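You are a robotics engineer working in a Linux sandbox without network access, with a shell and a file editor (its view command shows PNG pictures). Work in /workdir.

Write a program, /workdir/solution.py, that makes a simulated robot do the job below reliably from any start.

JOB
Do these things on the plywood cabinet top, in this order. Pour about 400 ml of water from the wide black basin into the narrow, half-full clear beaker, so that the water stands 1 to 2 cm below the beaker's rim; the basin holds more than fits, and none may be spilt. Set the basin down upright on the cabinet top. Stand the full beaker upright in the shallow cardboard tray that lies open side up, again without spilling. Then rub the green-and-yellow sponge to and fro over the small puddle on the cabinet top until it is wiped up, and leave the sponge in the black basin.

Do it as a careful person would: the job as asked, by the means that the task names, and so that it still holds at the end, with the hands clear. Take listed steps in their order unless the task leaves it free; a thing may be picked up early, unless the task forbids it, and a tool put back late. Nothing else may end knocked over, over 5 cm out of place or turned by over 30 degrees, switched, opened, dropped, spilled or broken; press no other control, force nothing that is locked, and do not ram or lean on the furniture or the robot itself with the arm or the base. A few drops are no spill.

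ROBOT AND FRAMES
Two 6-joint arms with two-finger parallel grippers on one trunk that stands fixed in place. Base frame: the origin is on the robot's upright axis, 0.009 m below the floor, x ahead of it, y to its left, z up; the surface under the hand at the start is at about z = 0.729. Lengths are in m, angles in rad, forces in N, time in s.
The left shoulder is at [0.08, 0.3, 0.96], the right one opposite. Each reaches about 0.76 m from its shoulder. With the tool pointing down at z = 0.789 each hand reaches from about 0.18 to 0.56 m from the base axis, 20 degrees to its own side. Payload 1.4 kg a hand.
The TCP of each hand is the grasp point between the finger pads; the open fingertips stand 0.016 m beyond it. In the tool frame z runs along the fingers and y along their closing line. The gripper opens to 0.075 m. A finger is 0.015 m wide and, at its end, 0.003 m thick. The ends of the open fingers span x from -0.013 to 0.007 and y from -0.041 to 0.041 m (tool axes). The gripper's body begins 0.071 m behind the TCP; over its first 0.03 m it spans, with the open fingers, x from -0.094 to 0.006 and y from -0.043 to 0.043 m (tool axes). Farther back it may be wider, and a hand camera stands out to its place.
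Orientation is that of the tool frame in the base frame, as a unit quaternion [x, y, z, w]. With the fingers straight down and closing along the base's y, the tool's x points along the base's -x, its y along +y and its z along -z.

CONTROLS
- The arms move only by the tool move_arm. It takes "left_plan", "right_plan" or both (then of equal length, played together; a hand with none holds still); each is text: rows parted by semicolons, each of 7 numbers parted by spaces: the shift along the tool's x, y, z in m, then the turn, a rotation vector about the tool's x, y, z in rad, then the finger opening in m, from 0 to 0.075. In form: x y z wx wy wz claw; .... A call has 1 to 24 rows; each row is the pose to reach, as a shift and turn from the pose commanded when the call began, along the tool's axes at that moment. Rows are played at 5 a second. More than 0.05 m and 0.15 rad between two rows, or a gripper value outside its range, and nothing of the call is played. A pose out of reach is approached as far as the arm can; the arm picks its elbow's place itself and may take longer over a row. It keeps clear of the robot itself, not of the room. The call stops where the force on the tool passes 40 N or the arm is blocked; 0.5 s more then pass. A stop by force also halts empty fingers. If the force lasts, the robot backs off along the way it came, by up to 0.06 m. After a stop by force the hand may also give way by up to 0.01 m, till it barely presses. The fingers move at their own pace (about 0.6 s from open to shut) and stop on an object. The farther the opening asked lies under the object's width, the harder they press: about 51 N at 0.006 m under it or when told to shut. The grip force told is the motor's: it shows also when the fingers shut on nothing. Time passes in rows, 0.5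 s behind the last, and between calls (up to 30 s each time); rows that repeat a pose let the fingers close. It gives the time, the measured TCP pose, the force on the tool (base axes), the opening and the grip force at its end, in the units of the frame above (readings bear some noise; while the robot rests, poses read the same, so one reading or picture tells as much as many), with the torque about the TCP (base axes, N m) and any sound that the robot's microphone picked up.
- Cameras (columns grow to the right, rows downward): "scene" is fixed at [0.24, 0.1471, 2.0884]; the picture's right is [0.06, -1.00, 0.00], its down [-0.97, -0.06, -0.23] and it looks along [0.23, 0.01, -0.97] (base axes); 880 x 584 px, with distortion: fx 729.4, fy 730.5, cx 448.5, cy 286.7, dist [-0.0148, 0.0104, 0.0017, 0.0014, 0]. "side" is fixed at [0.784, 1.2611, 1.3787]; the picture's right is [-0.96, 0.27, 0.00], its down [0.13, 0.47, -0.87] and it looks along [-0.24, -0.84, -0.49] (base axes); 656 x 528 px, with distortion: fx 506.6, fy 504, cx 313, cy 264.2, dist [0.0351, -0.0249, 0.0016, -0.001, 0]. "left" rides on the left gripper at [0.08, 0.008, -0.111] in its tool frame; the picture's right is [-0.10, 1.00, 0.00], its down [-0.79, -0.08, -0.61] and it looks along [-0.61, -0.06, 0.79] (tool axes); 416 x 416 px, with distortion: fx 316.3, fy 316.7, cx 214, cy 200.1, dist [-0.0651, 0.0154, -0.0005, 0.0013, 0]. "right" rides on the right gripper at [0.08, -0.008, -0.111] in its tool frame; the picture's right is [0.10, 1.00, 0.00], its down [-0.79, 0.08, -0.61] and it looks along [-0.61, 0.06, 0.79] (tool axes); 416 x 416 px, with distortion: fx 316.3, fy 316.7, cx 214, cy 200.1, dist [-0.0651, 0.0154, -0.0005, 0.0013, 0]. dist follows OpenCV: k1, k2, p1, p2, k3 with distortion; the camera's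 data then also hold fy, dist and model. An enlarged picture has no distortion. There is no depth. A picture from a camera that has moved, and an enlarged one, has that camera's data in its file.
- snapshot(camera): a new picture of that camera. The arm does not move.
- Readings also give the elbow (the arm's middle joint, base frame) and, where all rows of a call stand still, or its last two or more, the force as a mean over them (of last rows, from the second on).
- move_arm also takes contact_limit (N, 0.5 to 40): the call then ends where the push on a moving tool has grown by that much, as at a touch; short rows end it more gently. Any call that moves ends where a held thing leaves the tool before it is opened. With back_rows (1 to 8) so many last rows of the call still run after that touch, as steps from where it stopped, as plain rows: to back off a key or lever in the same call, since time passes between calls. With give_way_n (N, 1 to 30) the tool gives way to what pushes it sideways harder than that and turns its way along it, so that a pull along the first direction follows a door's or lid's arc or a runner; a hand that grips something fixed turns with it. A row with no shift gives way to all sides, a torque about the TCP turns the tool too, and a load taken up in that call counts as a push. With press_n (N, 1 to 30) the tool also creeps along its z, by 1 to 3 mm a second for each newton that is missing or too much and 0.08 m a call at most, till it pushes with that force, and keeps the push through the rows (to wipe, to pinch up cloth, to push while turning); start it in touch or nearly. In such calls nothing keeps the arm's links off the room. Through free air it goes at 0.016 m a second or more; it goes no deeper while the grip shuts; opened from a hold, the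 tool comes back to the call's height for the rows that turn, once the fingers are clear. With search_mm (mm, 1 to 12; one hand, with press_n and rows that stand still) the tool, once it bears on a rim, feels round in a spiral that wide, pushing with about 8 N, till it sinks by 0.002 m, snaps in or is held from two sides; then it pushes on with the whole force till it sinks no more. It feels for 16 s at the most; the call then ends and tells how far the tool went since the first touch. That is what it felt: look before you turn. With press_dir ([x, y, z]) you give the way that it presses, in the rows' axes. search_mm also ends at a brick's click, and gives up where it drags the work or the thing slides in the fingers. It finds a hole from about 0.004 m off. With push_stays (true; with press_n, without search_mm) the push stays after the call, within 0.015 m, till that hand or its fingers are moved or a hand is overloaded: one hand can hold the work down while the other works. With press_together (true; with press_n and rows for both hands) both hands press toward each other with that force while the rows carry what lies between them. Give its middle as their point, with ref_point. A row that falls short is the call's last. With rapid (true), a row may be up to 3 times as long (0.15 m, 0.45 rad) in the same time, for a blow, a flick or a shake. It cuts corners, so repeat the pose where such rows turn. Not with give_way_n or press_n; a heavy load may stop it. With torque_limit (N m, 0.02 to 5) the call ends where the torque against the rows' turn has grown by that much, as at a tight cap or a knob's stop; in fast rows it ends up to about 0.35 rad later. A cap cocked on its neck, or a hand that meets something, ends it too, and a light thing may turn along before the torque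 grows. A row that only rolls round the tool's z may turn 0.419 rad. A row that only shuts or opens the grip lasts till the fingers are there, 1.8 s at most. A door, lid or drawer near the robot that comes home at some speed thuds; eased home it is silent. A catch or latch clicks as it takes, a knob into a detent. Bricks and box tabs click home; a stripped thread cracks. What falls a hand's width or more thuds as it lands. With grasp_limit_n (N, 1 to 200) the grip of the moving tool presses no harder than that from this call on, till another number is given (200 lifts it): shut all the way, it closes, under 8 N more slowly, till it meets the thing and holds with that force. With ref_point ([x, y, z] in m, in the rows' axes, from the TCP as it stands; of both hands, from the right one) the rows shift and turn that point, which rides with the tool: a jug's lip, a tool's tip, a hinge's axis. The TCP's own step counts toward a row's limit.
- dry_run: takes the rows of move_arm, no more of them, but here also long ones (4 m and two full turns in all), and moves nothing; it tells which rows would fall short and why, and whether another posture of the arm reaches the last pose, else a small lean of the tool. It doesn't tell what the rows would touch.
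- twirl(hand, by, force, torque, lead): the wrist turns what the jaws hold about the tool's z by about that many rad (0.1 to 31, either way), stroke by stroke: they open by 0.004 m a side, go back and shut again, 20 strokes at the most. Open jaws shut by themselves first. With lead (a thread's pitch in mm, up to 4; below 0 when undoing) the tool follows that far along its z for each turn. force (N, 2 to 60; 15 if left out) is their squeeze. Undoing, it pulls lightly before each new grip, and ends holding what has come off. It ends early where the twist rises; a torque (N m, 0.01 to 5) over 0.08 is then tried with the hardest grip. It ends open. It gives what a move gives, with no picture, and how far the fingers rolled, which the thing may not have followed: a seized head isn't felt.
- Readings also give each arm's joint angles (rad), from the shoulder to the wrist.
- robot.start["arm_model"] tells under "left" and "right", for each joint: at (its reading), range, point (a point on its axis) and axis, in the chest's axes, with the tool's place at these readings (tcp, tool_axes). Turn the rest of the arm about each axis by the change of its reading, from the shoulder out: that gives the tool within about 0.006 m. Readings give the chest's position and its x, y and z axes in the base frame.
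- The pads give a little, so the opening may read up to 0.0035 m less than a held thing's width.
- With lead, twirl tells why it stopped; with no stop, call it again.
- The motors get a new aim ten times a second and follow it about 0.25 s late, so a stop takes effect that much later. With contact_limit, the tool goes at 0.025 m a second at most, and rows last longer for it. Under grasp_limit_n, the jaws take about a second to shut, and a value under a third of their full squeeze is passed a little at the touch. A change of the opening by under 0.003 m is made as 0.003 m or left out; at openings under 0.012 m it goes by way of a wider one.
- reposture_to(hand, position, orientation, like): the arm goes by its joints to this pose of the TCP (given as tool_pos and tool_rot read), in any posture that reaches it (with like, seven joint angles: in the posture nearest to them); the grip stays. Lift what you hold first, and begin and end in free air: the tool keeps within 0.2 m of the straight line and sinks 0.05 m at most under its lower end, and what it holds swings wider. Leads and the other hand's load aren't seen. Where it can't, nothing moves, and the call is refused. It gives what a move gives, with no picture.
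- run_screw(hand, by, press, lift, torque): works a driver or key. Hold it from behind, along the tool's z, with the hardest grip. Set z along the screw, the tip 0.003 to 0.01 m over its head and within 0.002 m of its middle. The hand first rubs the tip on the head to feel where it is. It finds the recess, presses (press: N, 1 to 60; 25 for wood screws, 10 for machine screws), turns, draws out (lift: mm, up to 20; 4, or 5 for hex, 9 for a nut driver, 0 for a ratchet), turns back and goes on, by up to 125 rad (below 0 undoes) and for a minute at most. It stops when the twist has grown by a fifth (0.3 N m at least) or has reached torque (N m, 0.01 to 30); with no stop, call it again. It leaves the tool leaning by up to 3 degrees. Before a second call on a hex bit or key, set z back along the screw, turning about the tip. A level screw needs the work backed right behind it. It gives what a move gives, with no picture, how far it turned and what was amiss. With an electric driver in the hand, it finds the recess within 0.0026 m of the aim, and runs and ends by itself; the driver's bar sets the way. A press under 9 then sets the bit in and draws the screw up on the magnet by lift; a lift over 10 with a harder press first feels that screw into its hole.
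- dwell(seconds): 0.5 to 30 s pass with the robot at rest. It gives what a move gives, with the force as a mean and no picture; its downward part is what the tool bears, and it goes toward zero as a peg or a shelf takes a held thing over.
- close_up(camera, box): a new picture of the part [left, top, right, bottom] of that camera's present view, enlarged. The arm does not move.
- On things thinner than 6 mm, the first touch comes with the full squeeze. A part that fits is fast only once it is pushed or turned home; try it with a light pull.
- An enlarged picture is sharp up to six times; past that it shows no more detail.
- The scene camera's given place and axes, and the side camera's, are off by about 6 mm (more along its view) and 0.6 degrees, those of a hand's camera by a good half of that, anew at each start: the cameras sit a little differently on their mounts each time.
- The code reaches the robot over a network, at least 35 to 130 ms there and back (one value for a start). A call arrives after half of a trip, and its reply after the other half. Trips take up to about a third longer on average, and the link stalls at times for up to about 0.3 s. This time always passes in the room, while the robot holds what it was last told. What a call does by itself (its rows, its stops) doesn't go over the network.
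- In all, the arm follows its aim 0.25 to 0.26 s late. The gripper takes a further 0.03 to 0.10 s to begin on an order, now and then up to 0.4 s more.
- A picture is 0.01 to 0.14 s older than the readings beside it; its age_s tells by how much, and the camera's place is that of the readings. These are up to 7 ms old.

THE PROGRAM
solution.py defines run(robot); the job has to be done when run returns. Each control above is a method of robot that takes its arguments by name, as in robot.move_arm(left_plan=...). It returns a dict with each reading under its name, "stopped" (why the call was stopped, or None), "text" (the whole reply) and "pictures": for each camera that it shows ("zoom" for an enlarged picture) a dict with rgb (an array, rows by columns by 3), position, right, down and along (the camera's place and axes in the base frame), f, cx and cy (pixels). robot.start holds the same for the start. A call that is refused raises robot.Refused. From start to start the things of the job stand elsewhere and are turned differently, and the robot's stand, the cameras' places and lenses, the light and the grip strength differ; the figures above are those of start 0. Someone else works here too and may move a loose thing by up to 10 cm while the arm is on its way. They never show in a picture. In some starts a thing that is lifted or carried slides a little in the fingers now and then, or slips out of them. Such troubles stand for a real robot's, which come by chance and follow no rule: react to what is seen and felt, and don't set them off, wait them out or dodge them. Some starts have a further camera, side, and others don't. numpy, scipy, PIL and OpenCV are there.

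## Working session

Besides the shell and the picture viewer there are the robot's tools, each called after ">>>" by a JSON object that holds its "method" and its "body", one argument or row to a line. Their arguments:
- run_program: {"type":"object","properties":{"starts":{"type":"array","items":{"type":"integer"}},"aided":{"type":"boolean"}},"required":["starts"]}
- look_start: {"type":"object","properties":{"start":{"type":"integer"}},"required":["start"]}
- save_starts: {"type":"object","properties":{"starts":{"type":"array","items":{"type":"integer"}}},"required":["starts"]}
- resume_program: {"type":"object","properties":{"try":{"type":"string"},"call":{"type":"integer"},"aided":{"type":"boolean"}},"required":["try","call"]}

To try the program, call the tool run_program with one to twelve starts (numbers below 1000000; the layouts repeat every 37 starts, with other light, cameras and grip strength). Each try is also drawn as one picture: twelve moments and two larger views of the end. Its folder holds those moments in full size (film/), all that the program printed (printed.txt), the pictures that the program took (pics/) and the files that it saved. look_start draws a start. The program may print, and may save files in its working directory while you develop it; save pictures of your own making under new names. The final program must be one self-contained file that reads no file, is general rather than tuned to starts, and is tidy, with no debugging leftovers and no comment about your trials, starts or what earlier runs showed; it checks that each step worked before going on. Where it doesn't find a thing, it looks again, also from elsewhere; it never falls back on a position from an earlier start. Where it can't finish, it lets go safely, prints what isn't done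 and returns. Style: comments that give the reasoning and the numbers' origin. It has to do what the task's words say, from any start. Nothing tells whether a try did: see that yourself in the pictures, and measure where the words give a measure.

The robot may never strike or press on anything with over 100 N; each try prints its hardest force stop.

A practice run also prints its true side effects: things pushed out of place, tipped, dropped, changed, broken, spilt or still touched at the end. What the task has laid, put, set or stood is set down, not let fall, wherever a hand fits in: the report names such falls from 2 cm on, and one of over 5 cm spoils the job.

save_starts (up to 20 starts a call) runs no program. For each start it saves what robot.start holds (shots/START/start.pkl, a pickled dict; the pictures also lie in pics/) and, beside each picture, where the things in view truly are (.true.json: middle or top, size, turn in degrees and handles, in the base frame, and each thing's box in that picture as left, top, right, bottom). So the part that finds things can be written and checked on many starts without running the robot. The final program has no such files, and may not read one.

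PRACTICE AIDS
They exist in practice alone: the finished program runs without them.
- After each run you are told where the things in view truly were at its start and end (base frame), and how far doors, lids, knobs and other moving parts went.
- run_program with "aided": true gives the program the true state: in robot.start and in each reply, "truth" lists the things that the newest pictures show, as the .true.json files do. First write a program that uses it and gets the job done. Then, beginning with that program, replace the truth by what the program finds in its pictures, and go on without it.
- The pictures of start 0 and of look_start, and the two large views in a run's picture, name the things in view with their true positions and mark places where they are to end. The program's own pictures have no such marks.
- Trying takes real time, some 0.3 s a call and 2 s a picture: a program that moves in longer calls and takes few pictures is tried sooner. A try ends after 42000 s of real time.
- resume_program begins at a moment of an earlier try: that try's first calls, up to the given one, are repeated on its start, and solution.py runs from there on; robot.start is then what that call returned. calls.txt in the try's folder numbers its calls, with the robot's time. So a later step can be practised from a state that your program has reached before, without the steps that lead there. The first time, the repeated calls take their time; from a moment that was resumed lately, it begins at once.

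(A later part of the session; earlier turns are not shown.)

```bash
cd /workdir/dev; ls; cat mk.sh s.sh v.py; wc -l src/*; cat src/70_job.py
```

```text
base0.py
bk.py
calls.py
dbg.py
drips.py
e0.py
e1.py
e2.py
e3.py
e4.py
e5.py
e6.py
ed.py
fitm.py
fitm2.py
fitm3.py
fric.py
grab.py
kin.py
list.py
loc0.py
loc1.py
mk.sh
mkraw.py
reach.py
reach2.py
replay.py
rigs.py
runs_005_start19.cal
runs_005_start35.cal
s.sh
sh0.png
sh1.png
sh2.png
sheet.py
shots.py
sol.py
src
src_ctx1
src_ctx2
t_dip.py
t_h.py
t_lv.py
t_rub.py
t_z.py
tips.py
up.py
v.py
wrap.py
#!/bin/bash
# mk.sh [experiment] : development build with the logging wrapper
cd /workdir/dev; cat src/*.py $1 wrap.py dbg.py > sol.py && cp sol.py ../solution.py && python3 -c "import sol"
#!/bin/bash
cat $(ls /workdir/runs/*start$1/say.txt | tail -1) | sed 's/  */ /g; s/\[ /[/g; s/ \]/]/g; s/array//g; s/[(),\x27]//g'
import sys
from replay import *
from sheet import sheet
# v.py run cols height n n n ...
log=load(sys.argv[1]);h=int(sys.argv[3]);ns=[int(a) for a in sys.argv[4:]]
ims=[img(log,n) for n in ns];ims=[cv2.resize(i,None,fx=h/i.shape[0],fy=h/i.shape[0],interpolation=cv2.INTER_AREA) for i in ims]
sheet(ims,'/workdir/dev/sh0.png',int(sys.argv[2]),None,1,ns)
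  175 src/10_geometry.py
  256 src/20_arm.py
  179 src/30_calib.py
  100 src/40_vessel.py
  253 src/50_see.py
  177 src/60_hold.py
  500 src/70_job.py
 1640 total


# ----------------------------------------------------------------------- job

# The middle of the 1 to 2 cm asked for, and the level from which no more is poured.
FULL_LEVEL, FULL_ENOUGH = BEAKER.height - 0.015, BEAKER.height - 0.0185
TRIES = 5


class Job:
    """The steps of the job. Each begins by looking, so that it can be taken again."""

    def __init__(self, robot):
        self.rig = Rig(robot)
        self.overview = None
        self.places = {}            # where each vessel stands
        self.water = None           # litres in both vessels together
        self.level = BEAKER.height / 2
        self.hold = None            # the vessel in a hand
        self.basin_goal = None
        self.sponge = None          # where it was picked up
        self.sponge_grip = None     # the tool's pose in the sponge's frame, while it is held
        self.puddle = None          # its outline, and the map of the top before wiping

    def calibrate(self):
        calibrate(self.rig)

    # ---- finding things

    def seek(self, what, spot):
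        """What `spot` finds in the newest overview, or in another, or with the hands' cameras."""
        for look_again in (scene_overview, hand_overview, None):
            found = spot(self.overview)
            if found is not None:
                return found
            if look_again:
                self.overview = look_again(self.rig)
        raise Trouble(f"the {what} is not to be seen")

    def look_round(self):
        """A new overview with the arms out of the way; returns the edges round each vessel."""
        self.rig.park()
        self.overview = scene_overview(self.rig)
        edges = {}
        for vessel in (BASIN, BEAKER):
            self.places[vessel], edges[vessel] = self.find_vessel(vessel)
        return edges

    def find_vessel(self, vessel):
        """Where it stands upright, and the edges of the picture that shows it."""
        def spot(overview):
            middle, fit = spot_basin(overview) if vessel is BASIN else spot_beaker(overview, self.level)
            if fit < 0.3:
                return None
            rough = pose([*middle, self.rig.top])
            for view in [self.rig.look("scene", vessel.outline(rough, 0.025))] + overview.tiles:
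                edges = Edges(view, apply(rough, vessel.height * UP))
                place, support = fit_rim(edges, vessel, rough, [0.02, 0.02, 0])
                if support > 0.4:
                    DBG('vessel', locals())
                    return place, edges
            return None
        return self.seek(vessel.name, spot)

    def confirm(self, vessel, arm):
        """Look whether the vessel still stands there, since someone may have moved it."""
        place = self.places[vessel]
        for name, rise in (("scene", 0), (arm.side, 0.006)):
            edges = Edges(self.rig.look(name, vessel.outline(place, 0.025)),
                          apply(place, vessel.height * UP))
            found, support = fit_rim(edges, vessel, place, [0.012, 0.012, rise])
            DBG('stands', locals())
            if support > 0.45:
                self.places[vessel] = pose([*found[:2, 3], place[2, 3]], place[:3, :3])
                return self.places[vessel]
        raise Trouble(f"the {vessel.name} is no longer where it was")

    def find_tray(self):
        def spot(overview):
            place, fit = spot_tray(overview)
            DBG('tray', locals())
            return place if fit > 0.25 else None
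        return self.seek("tray", spot)

    def find_sponge(self):
        grid = Grid(WORK_LOW, WORK_HIGH, 0.001)
        return self.seek("sponge", lambda overview: spot_sponge(overview, grid, self.rig.top))

    def find_puddle(self):
        def spot(overview):
            flat = Map(overview, 0, step=0.0015)
            beaker = flat.behind(self.rig.scene_pose, BEAKER.outline(self.places[BEAKER]))
            outline, clear = spot_puddle(flat, flat.depth_in(flat.plywood() & ~beaker) > 0.005)
            return (outline, flat) if clear > 0.4 else None
        return self.seek("puddle", spot)

    # ---- taking up and setting down the vessels

    def best_side(self, arm, vessel, grip, place):
        """The vessel's frame at that place, spun so that the arm best reaches the grip; rated."""
        other, rated = BEAKER if vessel is BASIN else BASIN, []
        for angle in np.arange(-80, 81, 8) * DEG:
            spun = pose(place[:3, 3], rz(arm.bearing(place[:3, 3]) + angle))
            tools = spun @ grip, raised(spun @ grip, 0.07)
            gap = other.gap(self.places[other], arm.balls(*tools))
            rated.append((merit(arm.margin(*tools), gap) * (1 - 0.05 * abs(angle)), spun))
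        return max(rated, key=RATING)

    def best_spot(self, arm, vessel, grip, spots):
        sides = [(rating, *self.best_side(arm, vessel, grip, spot)) for rating, spot in spots]
        return max(((max(rating, 0.01) * score, spun) for rating, score, spun in sides), key=RATING)

    def plan_carry(self, arm, vessel, spots):
        """The grip, and the vessel's frame as it stands and on the best of the rated spots."""
        plans = []
        for pitch in np.arange(30, 66, 5) * DEG:
            grip = vessel.pinch(pitch, arm.sign)
            start = self.best_side(arm, vessel, grip, self.places[vessel])
            end = self.best_spot(arm, vessel, grip, spots)
            # Steeper fingers reach deeper down the wall, flatter ones farther out.
            plans.append((min(start[0], end[0]) * (1.5 - pitch), (grip, start[1], end[1])))
        return best_of(plans, f"carry the {vessel.name}")

    def take(self, arm, vessel, place, grip):
        self.places[vessel], arm.claw = place, PINCH_OPEN
        arm.reach_out(raised(place @ grip, 0.07))
        arm.settle(1)
        place = self.confirm(vessel, arm)
        stop = arm.move(place @ grip, step=0.012, ease=True)
        if stop or apart(arm.now(), arm.aim)[0] > 0.018:
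            raise Trouble(f"the fingers didn't get down round the {vessel.name}'s wall")
        arm.settle()
        DBG('at', locals())
        self.confirm(vessel, arm)
        arm.grip(0.016)
        arm.grip(0.0)
        DBG('at', locals())
        in_beaker = BEAKER.litres_at(self.level)
        hold = Hold(arm, vessel, place, grip, in_beaker if vessel is BEAKER else self.water - in_beaker)
        if not hold.firm():
            raise Trouble(f"the fingers missed the {vessel.name}")
        self.hold = hold
        hold.lift(0.02)
        return hold

    def put(self, place, eye):
        self.hold.go_to(raised(place, 0.015), eye)
        self.hold.set_down(place)
        self.hold = None

    # ---- pouring

    def read_water(self, edges):
        """How much there is in all; read once, while no drops hang on the walls."""
        level, clear = fit_level(edges[BEAKER], self.places[BEAKER], 0.4 * BEAKER.height)
        water = (BEAKER.litres_at(level)
                 + BASIN.litres_at(basin_depth(edges[BASIN].view, self.places[BASIN])))
        if clear < 0.3 or level > FULL_ENOUGH or water < BEAKER.litres_at(FULL_LEVEL):
            raise Trouble("the water's levels don't show")
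        self.level, self.water = level, water

    def basin_spot(self, arm):
        """Bare wood near the basin's place, clear of the later work, where a hand reaches into it."""
        basin, sponge, puddle = self.places[BASIN], self.find_sponge(), self.find_puddle()[0]
        flat = Map(self.overview, 0)
        unseen = flat.behind(self.rig.scene_pose, BASIN.outline(basin, 0.012))
        nearest = ndimage.distance_transform_edt(unseen, return_indices=True)[1]

        def away(point):
            return norm(flat.grid.xy - point[:2], axis=-1)

        wood = flat.plywood()[tuple(nearest)] | (away(basin[:3, 3]) < BASIN.foot + 0.006)
        room = flat.depth_in(wood) - BASIN.foot
        cost = (0.3 * away(basin[:3, 3]) + (room < 0) + 5 * np.maximum(0.015 - room, 0)
                + 2 * np.maximum(away(arm.shoulder) - 0.61, 0)
                + 3 * np.maximum(0.2 - away(self.places[BEAKER][:3, 3]), 0)
                + 3 * np.maximum(0.19 - away(sponge[:3, 3]), 0)
                + 5 * np.maximum(0.19 - away(puddle.mean(0)), 0))
        return pose([*flat.peak(-cost)[0], self.rig.top])

    def plan_pour(self, arm, litres, spot):
        """The grip, the basin's frame as it stands and as it is set down, and how it is tipped."""
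        basin, beaker = self.places[BASIN], self.places[BEAKER]
        tilts = np.linspace(BASIN.brim_tilt(litres) - SHY_OF_BRIM,
                            BASIN.brim_tilt(self.water - BEAKER.litres_at(FULL_LEVEL)) + 9 * DEG, 3)
        plans = []
        for pitch in np.arange(40, 66, 5) * DEG:
            grip, pours = BASIN.pinch(pitch, arm.sign), []
            for across, lip in itertools.product(range(30, 151, 10), range(90, 136, 15)):
                spout = Spout(beaker, arm.bearing(beaker[:3, 3]) - across * DEG, -lip * DEG)
                tools = [place @ grip for place in (spout.beside(), *map(spout.tilted, tilts))]
                passing = [BASIN.balls(blend(end, spout.beside(), share))
                           for end in (basin, spot) for share in (0.4, 0.7)]
                gap = BEAKER.gap(beaker, np.concatenate([arm.balls(*tools), *passing]))
                detour = apart(basin, spout.beside())[0]
                pours.append((merit(arm.margin(*tools) - 0.1, gap) * (1 - 0.3 * detour), spout))
            parts = [self.best_side(arm, BASIN, grip, place) for place in (basin, spot)]
            ratings, choices = zip(*parts, max(pours, key=RATING))
            plans.append((min(ratings) * (1.5 - pitch), (grip, *choices)))
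        return best_of(plans, "pick up the basin and pour from it")

    def plan_watch(self, eye, spout, busy):
        """A pose in which the free hand's camera sees the beaker, above its own fingertips."""
        rated = []
        for side, spin, distance in itertools.product(
                np.array([-70, -50, -30, 0, 30, 50, 70]) * DEG, np.arange(-90, 91, 15) * DEG, (0.36, 0.42)):
            R = rz(spout.way + np.pi + side) @ ry(35 * DEG) @ np.eye(3)[[2, 0, 1]] @ rz(spin)
            camera = pose(apply(spout.beaker, 0.13 * UP) - distance * R[:, 2], R @ rx(-13 * DEG))
            tool = camera @ inv(eye.mount)
            balls = eye.balls(tool)
            gap = min(clearance(balls, busy), (balls[:, 2] - balls[:, 3]).min() - self.rig.top - TRAY_WALL)
            rated.append((merit(eye.margin(tool), gap, 0.06)
                          * (1 + 0.1 * abs(side) - 0.05 * abs(spin)), tool))
        return best_of(rated, "watch the beaker")

    def read_level(self, eye):
        """The water's height in the beaker, measured from the rim in the same picture."""
        beaker = self.places[BEAKER]
        for name in (eye.side, eye.side, "scene"):
            edges = Edges(self.rig.look(name, BEAKER.outline(beaker, 0.02)),
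                          apply(beaker, BEAKER.height * UP))
            place, support = fit_rim(edges, BEAKER, beaker, [0.01, 0.01, 0.008])
            level, clear = fit_level(edges, place, self.level - 0.006)
            DBG('read', locals())
            if support > 0.45 and clear > 0.4:
                self.level = level
                return BEAKER.litres_at(level)
            self.rig.call("dwell", seconds=1.5)
        raise Trouble("the beaker's rim and water don't show where they were")

    def pour(self):
        arm, eye = self.rig.left, self.rig.right
        edges = self.look_round()
        if self.water is None:
            self.read_water(edges)
        litres = self.water - BEAKER.litres_at(self.level)
        grip, origin, self.basin_goal, spout = self.plan_pour(arm, litres, self.basin_spot(arm))
        places = [spout.tilted(tilt * DEG) for tilt in (25, 45, 65)]
        watch = self.plan_watch(eye, spout, np.concatenate(
            [arm.balls(place @ grip) for place in places] + [BASIN.balls(place) for place in places]))
        DBG('plan', locals())
        eye.claw = WIDE_OPEN
        eye.reach_out(watch)

        hold = self.take(arm, BASIN, origin, grip)
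        spout.beaker = self.confirm(BEAKER, eye)
        hold.move(spout.beside())
        arm.settle(1)
        spout.beaker = self.confirm(BEAKER, eye)
        tilt = BASIN.brim_tilt(litres) - SHY_OF_BRIM
        hold.retreat = [spout.tilted(tilt - 5 * DEG, back=0.02), spout.beside()]
        hold.go_to(hold.retreat[0], eye)
        for _ in range(7):
            hold.go_to(spout.tilted(tilt), eye)
            tilt = self.dip(hold, eye, spout, tilt)
            if self.level > FULL_ENOUGH:
                return
        raise Trouble("the beaker doesn't fill")

    def dip(self, hold, eye, spout, tilt):
        """Pour one measure and see what it brought. Returns the tilt to wait at."""
        before = self.read_level(eye)
        if self.level > FULL_ENOUGH:
            return tilt
        missing = BEAKER.litres_at(FULL_LEVEL) - before
        # The first dip stops well short, and shows how much the basin really holds.
        wanted = 0.62 * missing if missing > 0.24 else missing
        litres, tilts = hold.litres, plan_dip(hold.litres, wanted, tilt)
        hold.play([spout.tilted(tilt) for tilt in tilts[1:]], drain(litres, tilts))
        self.rig.call("dwell", seconds=2.5)      # for the waves to die down
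        poured = self.read_level(eye) - before
        # A degree of tilt, about what the soft wrist is off by, explains 0.015 l of the surplus.
        surplus = poured - wanted
        hold.litres = litres - poured + surplus - np.clip(surplus, -0.015, 0.015)
        self.water = hold.litres + before + poured
        DBG('dip', locals())
        return min(tilts[-1], BASIN.brim_tilt(hold.litres) - SHY_OF_BRIM)

    def set_basin_down(self):
        arm = self.rig.left
        if not self.hold:
            self.look_round()
            grip, origin, self.basin_goal = self.plan_carry(arm, BASIN, [(1, self.basin_spot(arm))])
            self.take(arm, BASIN, origin, grip)
        self.hold.back_off()
        self.hold.move(raised(self.basin_goal, 0.045))
        self.put(self.basin_goal, self.rig.right)

    # ---- the beaker into the tray

    def tray_spots(self, tray):
        """Places on the tray's floor, rated: clear of its walls, and where the cabinet bears it."""
        flat = Map(self.overview, 0)
        borne, spots = flat.depth_in(flat.hull(flat.grid.xy[flat.plywood()])), []
        for x, y in itertools.product(np.linspace(-0.03, 0.03, 5), np.linspace(-0.075, 0.075, 9)):
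            place = tray @ pose([x, y, 0])
            inside = flat.grid.value(borne, place[None, :2, 3])[0]
            spots.append((ramp(room_in_tray(tray, place), 0, 0.05) * ramp(inside, -0.01, 0.07)
                          - 0.1 * np.hypot(x, y), place))
        return sorted(spots, key=RATING)[-25:]

    def stand_beaker(self):
        arm, over = self.rig.right, TRAY_WALL + 0.025
        self.look_round()
        tray = self.find_tray()
        grip, origin, spot = self.plan_carry(arm, BEAKER, self.tray_spots(tray))
        DBG('plan', locals())
        hold = self.take(arm, BEAKER, origin, grip)
        hold.go_to(raised(origin, over), arm)
        for _ in range(3):
            hold.retreat = [raised(spot, over)]
            hold.move(raised(spot, over))
            tray, fit = spot_tray(scene_overview(self.rig))
            DBG('tray2', locals())
            if room_in_tray(tray, spot) > 0.012:
                break
            spot = best_of([self.best_spot(arm, BEAKER, grip, self.tray_spots(tray))], "follow the tray")
        else:
            raise Trouble("the tray doesn't stay under the beaker")
        self.put(spot, arm)
        self.look_round()
        if room_in_tray(self.find_tray(), self.places[BEAKER]) < -0.01:
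            raise Trouble("the beaker doesn't stand in the tray")

    # ---- wiping, and the sponge into the basin

    def free_of_vessels(self, arm, *tools):
        balls = arm.balls(*tools)
        return merit(arm.margin(*tools), min(vessel.gap(place, balls) for vessel, place in self.places.items()))

    def carry_sponge(self, arm, *goals, step):
        """Squeezed to half its width the sponge pushes back with about 10 N; that shows it is held."""
        for _ in range(3):
            stop = arm.move(*goals, step=step)
            if stop:    # a sponge that shifts in the fingers is reported as lost, though it stays
                arm.grip(arm.claw)
            if arm.read("grip_force") < 3:
                raise Trouble("the sponge is not in the fingers")
            if not stop:
                return
        raise Trouble(f"the arm with the sponge was stopped: {stop}")

    def take_sponge(self, arm):
        sponge, arm.claw = self.find_sponge(), WIDE_OPEN
        # Across its width, the fingertips 1 cm above the top; pitched, it later reaches farther.
        grips = [(pitch, pose(0.026 * UP, tool_axes(flip, pitch)))
                 for flip in (0, np.pi) for pitch in np.array([-10, 0, 10, 20]) * DEG]
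        back = pose([0.02, 0, -0.09])        # from here the hand's camera sees all of it
        grip = best_of([(self.free_of_vessels(arm, sponge @ grip, sponge @ grip @ back)
                         * (1 + 0.3 * pitch), grip) for pitch, grip in grips], "pick up the sponge")
        arm.reach_out(sponge @ grip @ back)
        arm.settle(1)
        for name in (arm.side, "scene"):
            seen = spot_sponge(self.rig.look(name), Grid.around(sponge[:2, 3], 0.09, 0.001), self.rig.top)
            DBG('sponge', locals())
            if seen is not None and apart(seen, sponge)[0] < 0.012 and abs(seen[:3, 0] @ sponge[:3, 1]) < 0.15:
                break
        else:
            raise Trouble("the sponge is no longer where it was")
        sponge[:3, 3] = seen[:3, 3]
        for height, step in ((0.035, 0.02), (0, 0.01)):
            arm.move(raised(sponge @ grip, height), step=step)
            arm.settle(1)
        DBG('at', locals())
        if apart(arm.now(), arm.aim)[0] > 0.012:
            raise Trouble("the fingers didn't get down round the sponge")
        self.sponge = sponge if grip[1, 1] > 0 else sponge @ HALF_TURN     # x toward the gripper's body
        self.sponge_grip = inv(self.sponge) @ arm.now()
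        arm.grip(0.032)
        self.carry_sponge(arm, raised(arm.aim, 0.05), step=0.015)

    def rub(self, arm, wet, press):
        """To and fro along the fingers' closing line, in lanes that overlap by half and more."""
        plans = []
        for yaw in np.arange(-75, 76, 15) * DEG:
            frame = pose(self.rig.top * UP, rz(yaw))
            spots = wet @ frame[:2, :2]
            # The sponge trails by 2 cm, and only its middle wipes at the ends of a stroke.
            low, high = spots.min(0) - [-0.025, 0.02], spots.max(0) + [-0.025, 0.02]
            lanes = (np.linspace(high[0], low[0], int((high[0] - low[0]) / 0.04) + 2)
                     if high[0] > low[0] else [(low[0] + high[0]) / 2])
            tools = [frame @ pose([x, y, -press]) @ self.sponge_grip
                     for x in lanes for y in [high[1], low[1]] * 2 + [high[1]]]
            plans.append((self.free_of_vessels(arm, *tools) * (1 - 0.3 * abs(yaw)), tools))
        tools = best_of(plans, "reach the puddle")
        arm.travel(raised(tools[0], 0.05))
        self.carry_sponge(arm, raised(tools[0], 0.04), step=0.02)
        arm.settle(1)
        self.carry_sponge(arm, tools[0], step=0.012)
        self.carry_sponge(arm, *tools[1:], step=0.025)
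        DBG('at', locals())
        self.carry_sponge(arm, raised(tools[-1], 0.1), step=0.02)

    def wipe(self):
        arm = self.rig.left
        if self.puddle is None:
            self.puddle = self.find_puddle()
            wet = self.puddle[0]
        else:
            wet = self.find_wet()
        # The soft arm turns a few millimetres of command below the top into about 4 N.
        for press in (0.005, 0.008, 0.012):
            if len(wet):
                if self.sponge_grip is None:
                    self.take_sponge(arm)
                self.rub(arm, wet, press)
                wet = self.find_wet()
        if len(wet):
            print("Not done: some of the puddle still shows after three rounds of wiping.")

    def find_wet(self):
        self.look_round()
        wet = still_wet(*self.puddle, Map(self.overview, 0, step=0.0015))
        DBG('left', locals())
        return wet

    def stow_sponge(self):
        """Lower it as far into the basin as the hand fits, so that it is set down, not dropped."""
        arm = self.rig.left
        if self.sponge_grip is None:
            if self.sponge_in_basin():
                return
            self.take_sponge(arm)
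        basin, plans = self.places[BASIN], []
        corners = SPONGE * list(itertools.product((-0.5, 0.5), (-0.45, 0.45), (0, 1)))
        for yaw, tilt, x, z in itertools.product(
                np.arange(-30, 31, 15) * DEG, np.arange(0, 56, 5) * DEG,
                (-0.012, -0.004, 0.004), np.arange(0.008, 0.05, 0.008)):
            place = pose([x, 0, 0], ry(-tilt)) @ pose(-SPONGE[2] / 2 * UP)
            place = (pose(basin[:3, 3], rz(arm.bearing(basin[:3, 3]) + yaw))
                     @ raised(place, z - apply(place, corners)[:, 2].min()))
            tools = [raised(place, height) @ self.sponge_grip for height in (0, 0.04, 0.135 - z)]
            balls = np.r_[arm.balls(*tools), np.c_[apply(place, corners), np.zeros(8)]]
            rating = merit(arm.margin(*tools), BASIN.gap(basin, balls, hollow=True), 0.007)
            plans.append((rating * np.exp(-15 * (tools[0][2, 3] - self.rig.top)), tools))
        low, _, high = best_of(plans, "reach into the basin")
        arm.reach_out(high)
        arm.settle(1)
        shift = self.confirm(BASIN, arm) @ inv(basin)
        self.carry_sponge(arm, shift @ low, step=0.012)
        DBG('stow', locals())
        arm.relax()
        arm.grip(0.068)
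        self.sponge_grip = None
        arm.move(shift @ high, step=0.015)
        if not self.sponge_in_basin():
            raise Trouble("the sponge doesn't lie in the basin")

    def sponge_in_basin(self):
        self.look_round()
        middle = self.places[BASIN][:2, 3]
        grid = Grid.around(middle, 0.07, 0.002)
        image, seen = self.overview.flatten(grid, self.rig.top + 0.04)
        inside = seen & (norm(grid.xy - middle, axis=-1) < BASIN.inner(0.04))
        yellow = image[..., 1] + 10 > 1.4 * (image[..., 2] + 10)
        DBG('inbasin', locals())
        return ((green(image) | yellow) & inside).sum() * grid.step ** 2 > 0.2 * SPONGE[0] * SPONGE[1]

    # ---- when a step fails

    def let_go(self):
        """Put back what is held where it was taken from, and get both hands clear."""
        hold, self.hold, left = self.hold, None, self.rig.left
        if hold:
            hold.put_back()
        if self.sponge_grip is not None:
            if left.read("grip_force") > 3:
                left.move(raised(left.aim, max(self.rig.top + 0.18 - left.aim[2, 3], 0)))
                left.travel(raised(self.sponge @ self.sponge_grip, 0.15))
                left.move(self.sponge @ self.sponge_grip, step=0.015)
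            self.sponge_grip = None
            left.grip(WIDE_OPEN)
        for arm in self.rig.arms.values():
            arm.load = np.zeros(4)
            arm.relax()
            arm.grip(max(arm.claw, PINCH_OPEN))
            arm.move(raised(arm.aim, max(self.rig.top + 0.18 - arm.aim[2, 3], 0)), step=0.02)
        self.rig.park()


def run(robot):
    job = Job(robot)
    steps = [(job.calibrate, "measuring the arms and cameras"),
             (job.pour, "pouring the water"),
             (job.set_basin_down, "setting the basin down"),
             (job.stand_beaker, "standing the beaker in the tray"),
             (job.wipe, "wiping up the puddle"),
             (job.stow_sponge, "leaving the sponge in the basin")]
    for done, (step, words) in enumerate(steps):
        for _ in range(TRIES):
            try:
                step()
                break
            except (Trouble, robot.Refused) as trouble:
                print(f"Trouble in {words}: {trouble}.")
                DBG('trouble', locals())
                job.let_go()
        else:
            print("Not done: " + ", ".join(words for _, words in steps[done:]) + ".")
            return
```

```bash
cd /workdir/dev; cat src/10_geometry.py src/20_arm.py
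```

```text
import itertools
import operator

import cv2
import numpy as np
from scipy import ndimage
from scipy.optimize import least_squares
from scipy.spatial.transform import Rotation

UP = np.array([0.0, 0.0, 1.0])
HALF_TURN = np.diag([-1.0, -1.0, 1.0, 1.0])
DEG = np.pi / 180
inv = np.linalg.inv
norm = np.linalg.norm


class Trouble(Exception):
    """A step can't be finished; the text says why."""


# ------------------------------------------------------------------ geometry

def turn(vector):
    return cv2.Rodrigues(np.asarray(vector, float))[0]


def turn_vector(R):
    return Rotation.from_matrix(R).as_rotvec()


def rx(angle):
    return turn([angle, 0, 0])


def ry(angle):
    return turn([0, angle, 0])


def rz(angle):
    return turn([0, 0, angle])


def pose(position=(0, 0, 0), R=np.eye(3)):
    T = np.eye(4)
    T[:3, :3], T[:3, 3] = R, position
    return T


def small_pose(six):
    return pose(six[3:6], turn(six[:3]))


def apply(T, points):
    return np.asarray(points, float) @ T[:3, :3].T + T[:3, 3]


def raised(T, height):
    return pose(UP * height) @ T


def blend(A, B, share):
    R = A[:3, :3] @ turn(share * turn_vector(A[:3, :3].T @ B[:3, :3]))
    return pose(A[:3, 3] + share * (B[:3, 3] - A[:3, 3]), R)


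def apart(A, B):
    """Distance and angle between two poses."""
    return norm(B[:3, 3] - A[:3, 3]), norm(turn_vector(A[:3, :3].T @ B[:3, :3]))


def heading(angle):
    return np.stack([np.cos(angle), np.sin(angle), np.zeros_like(angle, float)], -1)


def ring(radius, height=0.0, count=36):
    return radius * heading(np.arange(count) * 2 * np.pi / count) + height * UP


def blur(image, sigma):
    return cv2.GaussianBlur(np.asarray(image, np.float32), (0, 0), sigma)


def disc(radius):
    size = 2 * int(round(radius)) + 1
    return cv2.getStructuringElement(cv2.MORPH_ELLIPSE, (size, size))


class Grid:
    """A level raster: rows run along the base's x, columns along its y."""

    def __init__(self, low, high, step):
        self.low, self.step = np.asarray(low, float)[:2], step
        axes = [np.arange(low[k], high[k], step) for k in (0, 1)]
        self.xy = np.stack(np.meshgrid(*axes, indexing="ij"), -1)

    @classmethod
    def around(cls, middle, reach, step):
        return cls(np.asarray(middle) - reach, np.asarray(middle) + reach, step)

    def at_height(self, z):
        return np.dstack([self.xy, np.full(self.xy.shape[:2], z)])

    def place(self, cells):
        return self.low + self.step * np.asarray(cells)

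    def cell(self, places):
        return (np.asarray(places)[..., :2] - self.low) / self.step

    def value(self, image, places):
        cells = np.moveaxis(self.cell(places), -1, 0)
        return ndimage.map_coordinates(np.asarray(image, float), cells, order=1)


class View:
    """A picture freed of its lens distortion, with the camera's pose."""

    def __init__(self, picture):
        self.K = np.array([[picture["f"], 0, picture["cx"]],
                           [0, picture.get("fy", picture["f"]), picture["cy"]], [0, 0, 1.0]])
        self.rgb = np.ascontiguousarray(picture["rgb"])
        if picture.get("dist") is not None:
            self.rgb = cv2.undistort(self.rgb, self.K, np.asarray(picture["dist"], float))
        axes = np.array([picture["right"], picture["down"], picture["along"]], float).T
        self.told = pose(picture["position"], Rotation.from_matrix(axes).as_matrix())
        self.pose = self.told
        self.balls = np.zeros((0, 4))       # the arms at that moment

    def project(self, points):
        local = apply(inv(self.pose), points)
        return (local @ self.K.T)[..., :2] / np.maximum(local[..., 2:], 1e-3)

    def rays(self, pixels):
        """Directions in the camera's own axes."""
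        pixels = np.asarray(pixels, float)
        return np.concatenate([pixels, np.ones_like(pixels[..., :1])], -1) @ inv(self.K).T

    def shows(self, pixels):
        return ((pixels >= 1) & (pixels <= np.array(self.rgb.shape[1::-1]) - 2)).all(-1)

    def scale(self, point):
        """Pixels to the metre at that point's distance."""
        return self.K[0, 0] / max(apply(inv(self.pose), point)[2], 0.05)

    def sample(self, pixels, smooth=0.0):
        image = blur(self.rgb, smooth) if smooth > 0.4 else self.rgb.astype(np.float32)
        pixels = np.clip(pixels, -1e4, 1e4).astype(np.float32)
        return cv2.remap(image, pixels, None, cv2.INTER_LINEAR, borderMode=cv2.BORDER_REPLICATE)

    def flatten(self, grid, z):
        """The picture laid on the level plane z, and which cells of it are in view."""
        points = grid.at_height(z)
        pixels = self.project(points)
        smooth = 0.4 * grid.step * self.K[0, 0] / norm(points.mean((0, 1)) - self.pose[:3, 3])
        clear = np.ones(self.rgb.shape[:2], np.uint8)
        for ball in self.balls[apply(inv(self.pose), self.balls[:, :3])[:, 2] > 2 * self.balls[:, 3]]:
            cv2.circle(clear, np.int32(self.project(ball[:3])).tolist(),
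                       int(1.25 * ball[3] * self.scale(ball[:3])), 0, -1)
        clear = cv2.remap(clear, np.float32(np.clip(pixels, -9, 1e4)), None, cv2.INTER_NEAREST)
        return self.sample(pixels, smooth), self.shows(pixels) & (clear > 0)


def hit_level(camera, rays, z):
    """Where rays, given in a camera's axes, meet the level plane z."""
    way = rays @ camera[:3, :3].T
    return camera[:3, 3] + way * (z - camera[2, 3]) / way[..., 2:]


def hidden(eye, points, balls):
    """Which of the points lie behind one of the balls (x, y, z, radius), seen from the eye."""
    balls = balls[norm(balls[:, :3] - eye, axis=1) > 1.5 * balls[:, 3]]     # not its own housing
    to_point, to_ball = points - eye, balls[:, :3] - eye
    share = np.clip(to_point @ to_ball.T / (to_point ** 2).sum(1)[:, None], 0, 1)
    return (norm(share[..., None] * to_point[:, None] - to_ball, axis=-1) < balls[:, 3]).any(1)


# ---------------------------------------------------------------------- arms

# Link lengths and joint ranges are those of robot.start["arm_model"], with all six joints
# counted the same way round on both arms.
SHOULDER = np.array([0.06, 0.3, 0.96])
LINKS = ([0, 0, 0.264], [-0.06, 0, 0.245], [0, 0, 0.074])
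WRIST_TO_TCP = np.array([0.044, 0, 0.1663])
JOINT_LOW = np.array([-2.58, -1.536, 0.035, -1.536, -1.536, -2.059])
JOINT_HIGH = np.array([2.58, 2.059, 3.054, 1.536, 1.536, 2.059])
STRAIGHT_ELBOW = np.arctan2(0.06, 0.245)
FINGERS_DOWN = np.diag([-1.0, 1.0, -1.0])
WIDE_OPEN = 0.075
# N m per rad: a known load's torque over the angle by which each joint trails its command.
STIFFNESS = np.array([80.0, 80.0, 80.0, 10.0, 10.0, 10.0])
# Friction, as the angle by which each joint stops short; on the low side, so as not to overshoot.
FRICTION = np.array([0.15, 0.6, 0.3, 0.3, 0.35, 0.25]) * DEG
# Balls (x, y, z, radius in the tool frame) that cover a shut finger, and those that cover the
# gripper's body, the wrist and the camera on its stalk.
FINGER_BALLS = np.array([[-0.002, 0.002, 0.010, 0.007], [-0.005, 0.004, -0.008, 0.011],
                         [-0.016, 0.005, -0.030, 0.020], [-0.016, 0.008, -0.060, 0.023],
                         [-0.060, 0.005, -0.060, 0.022]])
BODY_BALLS = np.array([[x, side * y, -0.092, 0.027] for side in (1, -1)
                       for x, y in ((-0.017, 0.04), (-0.072, 0.025))]
                      + [[-0.044, 0, -0.125, 0.035], [-0.044, 0, -0.166, 0.04],
                         [0.02, 0, -0.118, 0.012], [0.05, 0, -0.118, 0.012],
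                         [0.085, 0, -0.117, 0.022]])


def tool_axes(azimuth, pitch=0.0, lean=0.0, roll=0.0):
    """Fingers down, then pitched toward the azimuth, leant to its left and rolled."""
    return rz(azimuth) @ rx(lean) @ ry(-pitch) @ FINGERS_DOWN @ rz(roll)


class Arm:
    """One arm. All poses are true ones: the calibrated joint offsets are handled in here."""

    def __init__(self, rig, side):
        self.rig, self.side = rig, side
        self.sign = 1 if side == "left" else -1
        self.shoulder = SHOULDER * [1, self.sign, 1]
        self.offsets = np.zeros(6)      # true minus read joint angles
        self.shift = np.zeros(3)        # true minus read place of the whole arm
        self.way = np.zeros(6)          # which way each joint last went, from -1 to 1
        self.bias = np.zeros(6)         # commanded on top, against what the model leaves out
        self.load = np.zeros(4)         # what it carries: weight times (x, y, z, 1), tool frame
        self.command = self.told()
        self.aim = self.told()
        self.home = self.joints(self.told())
        self.claw = WIDE_OPEN
        self.mount = inv(self.told()) @ View(rig.robot.start["pictures"][side]).told

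    def read(self, name):
        return np.asarray(self.rig.reply[f"{self.side}_{name}"], float)

    def told(self):
        axes = Rotation.from_quat(self.read("tool_rot")).as_matrix()
        return pose(self.read("tool_pos") + self.shift, axes)

    def now(self):
        return self.forward(self.joints(self.told()) + self.offsets)

    def bearing(self, point):
        return np.arctan2(point[1] - self.shoulder[1], point[0] - self.shoulder[0])

    def chain(self, q):
        """The tool's pose, and a point on and the direction of each joint's axis."""
        R = rz(q[0])
        points, axes = [self.shoulder, self.shoulder + R @ [0.02, 0, 0]], [UP] + 3 * [R[:, 1]]
        for angle, link in zip(q[1:4], LINKS):
            R = R @ ry(angle)
            points.append(points[-1] + R @ link)
        axes.append(R[:, 0])
        R = R @ rx(q[4]) @ rz(q[5])
        T = pose(points[-1] + R @ WRIST_TO_TCP, R)
        return T, np.array(points + points[-1:]), np.array(axes + [R[:, 2]])

    def forward(self, q):
        return self.chain(q)[0]

    def joints(self, T):
        """Inverse kinematics, elbow up; out of reach the elbow comes out straight."""
        wrist = T[:3, 3] - T[:3, :3] @ WRIST_TO_TCP - self.shoulder
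        swing = np.arctan2(wrist[1], wrist[0])
        M = rz(-swing) @ T[:3, :3]
        pitch = np.arctan2(M[0, 2], M[2, 2]) % (2 * np.pi)
        out = np.hypot(*wrist[:2]) - 0.02 - LINKS[2][2] * np.sin(pitch)
        up = wrist[2] - LINKS[2][2] * np.cos(pitch)
        a, b = norm(LINKS[0]), norm(LINKS[1])
        bend = np.arccos(np.clip((out ** 2 + up ** 2 - a * a - b * b) / (2 * a * b), -1, 1))
        lift = np.arctan2(out, up) - np.arctan2(b * np.sin(bend), a + b * np.cos(bend))
        elbow = bend + STRAIGHT_ELBOW
        return np.array([swing, lift, elbow, pitch - lift - elbow,
                         -np.arcsin(np.clip(M[1, 2], -1, 1)), np.arctan2(M[1, 0], M[1, 1])])

    def margin(self, *poses):
        """Radians left to the nearest joint limit or, counted half, to a straight elbow."""
        q = np.array([self.joints(T) for T in poses])
        read = q - self.offsets
        return min((read - JOINT_LOW).min(), (JOINT_HIGH - read).min(),
                   (q[:, 2].min() - STRAIGHT_ELBOW) / 2)

    def balls(self, *poses):
        """Hand and arm in these poses as balls (x, y, z, radius), to check clearances."""
        finger = FINGER_BALLS + [0, self.claw / 2, 0, 0]
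        hand, found = np.r_[finger, finger * [1, -1, 1, 1], BODY_BALLS], []
        for T in poses:
            _, points, axes = self.chain(self.joints(T))
            links = np.r_[np.linspace(points[1], points[2], 4), np.linspace(points[2], points[3], 5),
                          [points[4] - 0.05 * axes[4]]]
            found += [np.c_[apply(T, hand[:, :3]), hand[:, 3]],
                      np.c_[links, np.full(len(links), 0.045)]]
        return np.concatenate(found)

    def steer(self, change):
        """Friction turns round within about half a degree of travel."""
        self.way = np.clip(self.way + change / 0.005, -1, 1)

    def order(self):
        """The pose to command so that the soft arm, with its load, comes to rest at its aim."""
        q = self.joints(self.aim)
        _, points, axes = self.chain(q)
        torque = (axes * np.cross((self.aim @ self.load)[:3] - self.load[3] * points, UP)).sum(1)
        return self.forward(q - self.offsets + self.bias + self.way * FRICTION + torque / STIFFNESS)

    def play(self, path, load=None, **options):
        """One row for each pose. Returns why the arm stopped early, or None.

        The load changes evenly to the one given, or is given row by row.
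        """
        if np.ndim(load) < 2:
            load = np.linspace(self.load, self.load if load is None else load, len(path) + 1)[1:]
        goals = [self.command]
        for T, self.load in zip(path, load):
            self.steer(self.joints(T) - self.joints(self.aim))
            self.aim = T
            last, goal = goals[-1], self.order()
            rows = int(max(np.array(apart(last, goal)) / [0.049, 0.148])) + 1     # a row's limits
            goals += [blend(last, goal, (row + 1) / rows) for row in range(rows)]
        for first in range(1, len(goals), 24):
            part = goals[first:first + 24]
            steps = [inv(self.command) @ T for T in part]
            plan = "; ".join(" ".join(f"{v:.5f}" for v in
                                      [*S[:3, 3], *turn_vector(S[:3, :3]), self.claw])
                             for S in steps)
            reply = self.rig.call("move_arm", **{f"{self.side}_plan": plan}, **options)
            self.command = part[-1]
            if reply["stopped"] or any("out of reach" in name for name in reply):
                self.command = self.told()
                self.relax()
                return reply["stopped"] or "out of reach"
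        return None

    def relax(self):
        """From the next row on, aim for where the hand is, so that it presses on nothing."""
        self.aim, self.way, self.bias = self.now(), np.zeros(6), np.zeros(6)

    def move(self, *goals, step=0.04, spin=0.12, ease=False, **options):
        """Straight lines, at `step` m and `spin` rad a row; `ease` starts and stops softly."""
        path, start = [], self.aim
        for goal in goals:
            distance, angle = apart(start, goal)
            rows = int(max(distance / step, angle / spin) * (np.pi / 2 if ease else 1)) + 1
            shares = np.arange(1, rows + 1) / rows
            if ease:
                shares = (1 - np.cos(np.pi * shares)) / 2
            path += [blend(start, goal, share) for share in shares]
            start = goal
        return self.play(path, **options)

    def travel(self, goal):
        """Through free air by the joints, which can't run into a limit on the way."""
        a, b, path = self.joints(self.aim), self.joints(goal), []
        floor = min(self.aim[2, 3], goal[2, 3])
        for share in np.linspace(0, 1, int(np.abs(b - a).max() / 0.35) + 2)[1:]:
            q = a + share * (b - a)
            tcp = self.forward(q)[:3, 3]
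            q[1] -= max(floor - tcp[2], 0) / norm((tcp - self.shoulder)[:2])     # never dip
            path.append(self.forward(q))
        return self.move(*path)

    def tucked(self, azimuth):
        place = self.shoulder + 0.28 * heading(azimuth) + 0.04 * UP
        return pose(place, tool_axes(azimuth, 25 * DEG))

    def reach_out(self, goal):
        """Swing round drawn in, then stretch, so as not to sweep over the tall things aside."""
        stop = self.travel(self.tucked(self.joints(goal)[0])) or self.travel(goal)
        if stop:
            raise Trouble(f"the {self.side} arm was stopped: {stop}")

    def park(self):
        """Draw in and swing out to the side, where the arm hides nothing from the scene camera."""
        goal = self.tucked(50 * DEG * self.sign)
        if apart(self.aim, goal)[0] > 0.03:
            self.travel(self.tucked(self.joints(self.aim)[0]))
            self.travel(goal)

    def settle(self, rounds=2, gain=0.6):
        """Take out what the soft joints lag behind the aim."""
        for _ in range(rounds):
            lag = self.joints(self.aim) - self.joints(self.now())
            self.bias += np.clip(gain * lag, -0.03, 0.03)
            self.steer(lag)
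            self.play([self.aim])

    def grip(self, opening, **options):
        self.claw = opening
        self.play([self.aim] * 2, **options)


class Rig:
    """The robot with its cameras."""

    def __init__(self, robot):
        self.robot, self.reply = robot, robot.start
        self.left, self.right = Arm(self, "left"), Arm(self, "right")
        self.arms = {"left": self.left, "right": self.right}
        self.wide = {name: View(robot.start["pictures"][name]) for name in ("scene", *self.arms)}
        self.scene_pose = self.wide["scene"].told
        self.top = 0.72     # height of the cabinet top: the task's rough figure, till calibrated

    def call(self, control, **arguments):
        reply = getattr(self.robot, control)(**arguments)
        if "left_tool_pos" in reply:
            self.reply = reply
        return reply

    def park(self):
        for arm in self.arms.values():
            arm.park()

    def camera_pose(self, name):
        arm = self.arms.get(name)
        return arm.now() @ arm.mount if arm else self.scene_pose

    def box_round(self, name, points):
        wide = self.wide[name]
        wide.pose = self.camera_pose(name)
        pixels, size = wide.project(points), np.array(wide.rgb.shape[1::-1])
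        low = np.clip(pixels.min(0), 0, size - 40)
        return np.r_[low, np.clip(pixels.max(0), low + 40, size)]

    def look(self, name, points=None, box=None):
        """A new picture, enlarged round the points or the box if one is given."""
        if points is not None:
            box = self.box_round(name, points)
        if box is None:
            view = View(self.call("snapshot", camera=name)["pictures"][name])
        else:
            reply = self.call("close_up", camera=name, box=[int(v) for v in box])
            view = View(reply["pictures"]["zoom"])
        view.pose = self.camera_pose(name)
        view.balls = np.concatenate([arm.balls(arm.now()) for arm in self.arms.values()])
        return view
```

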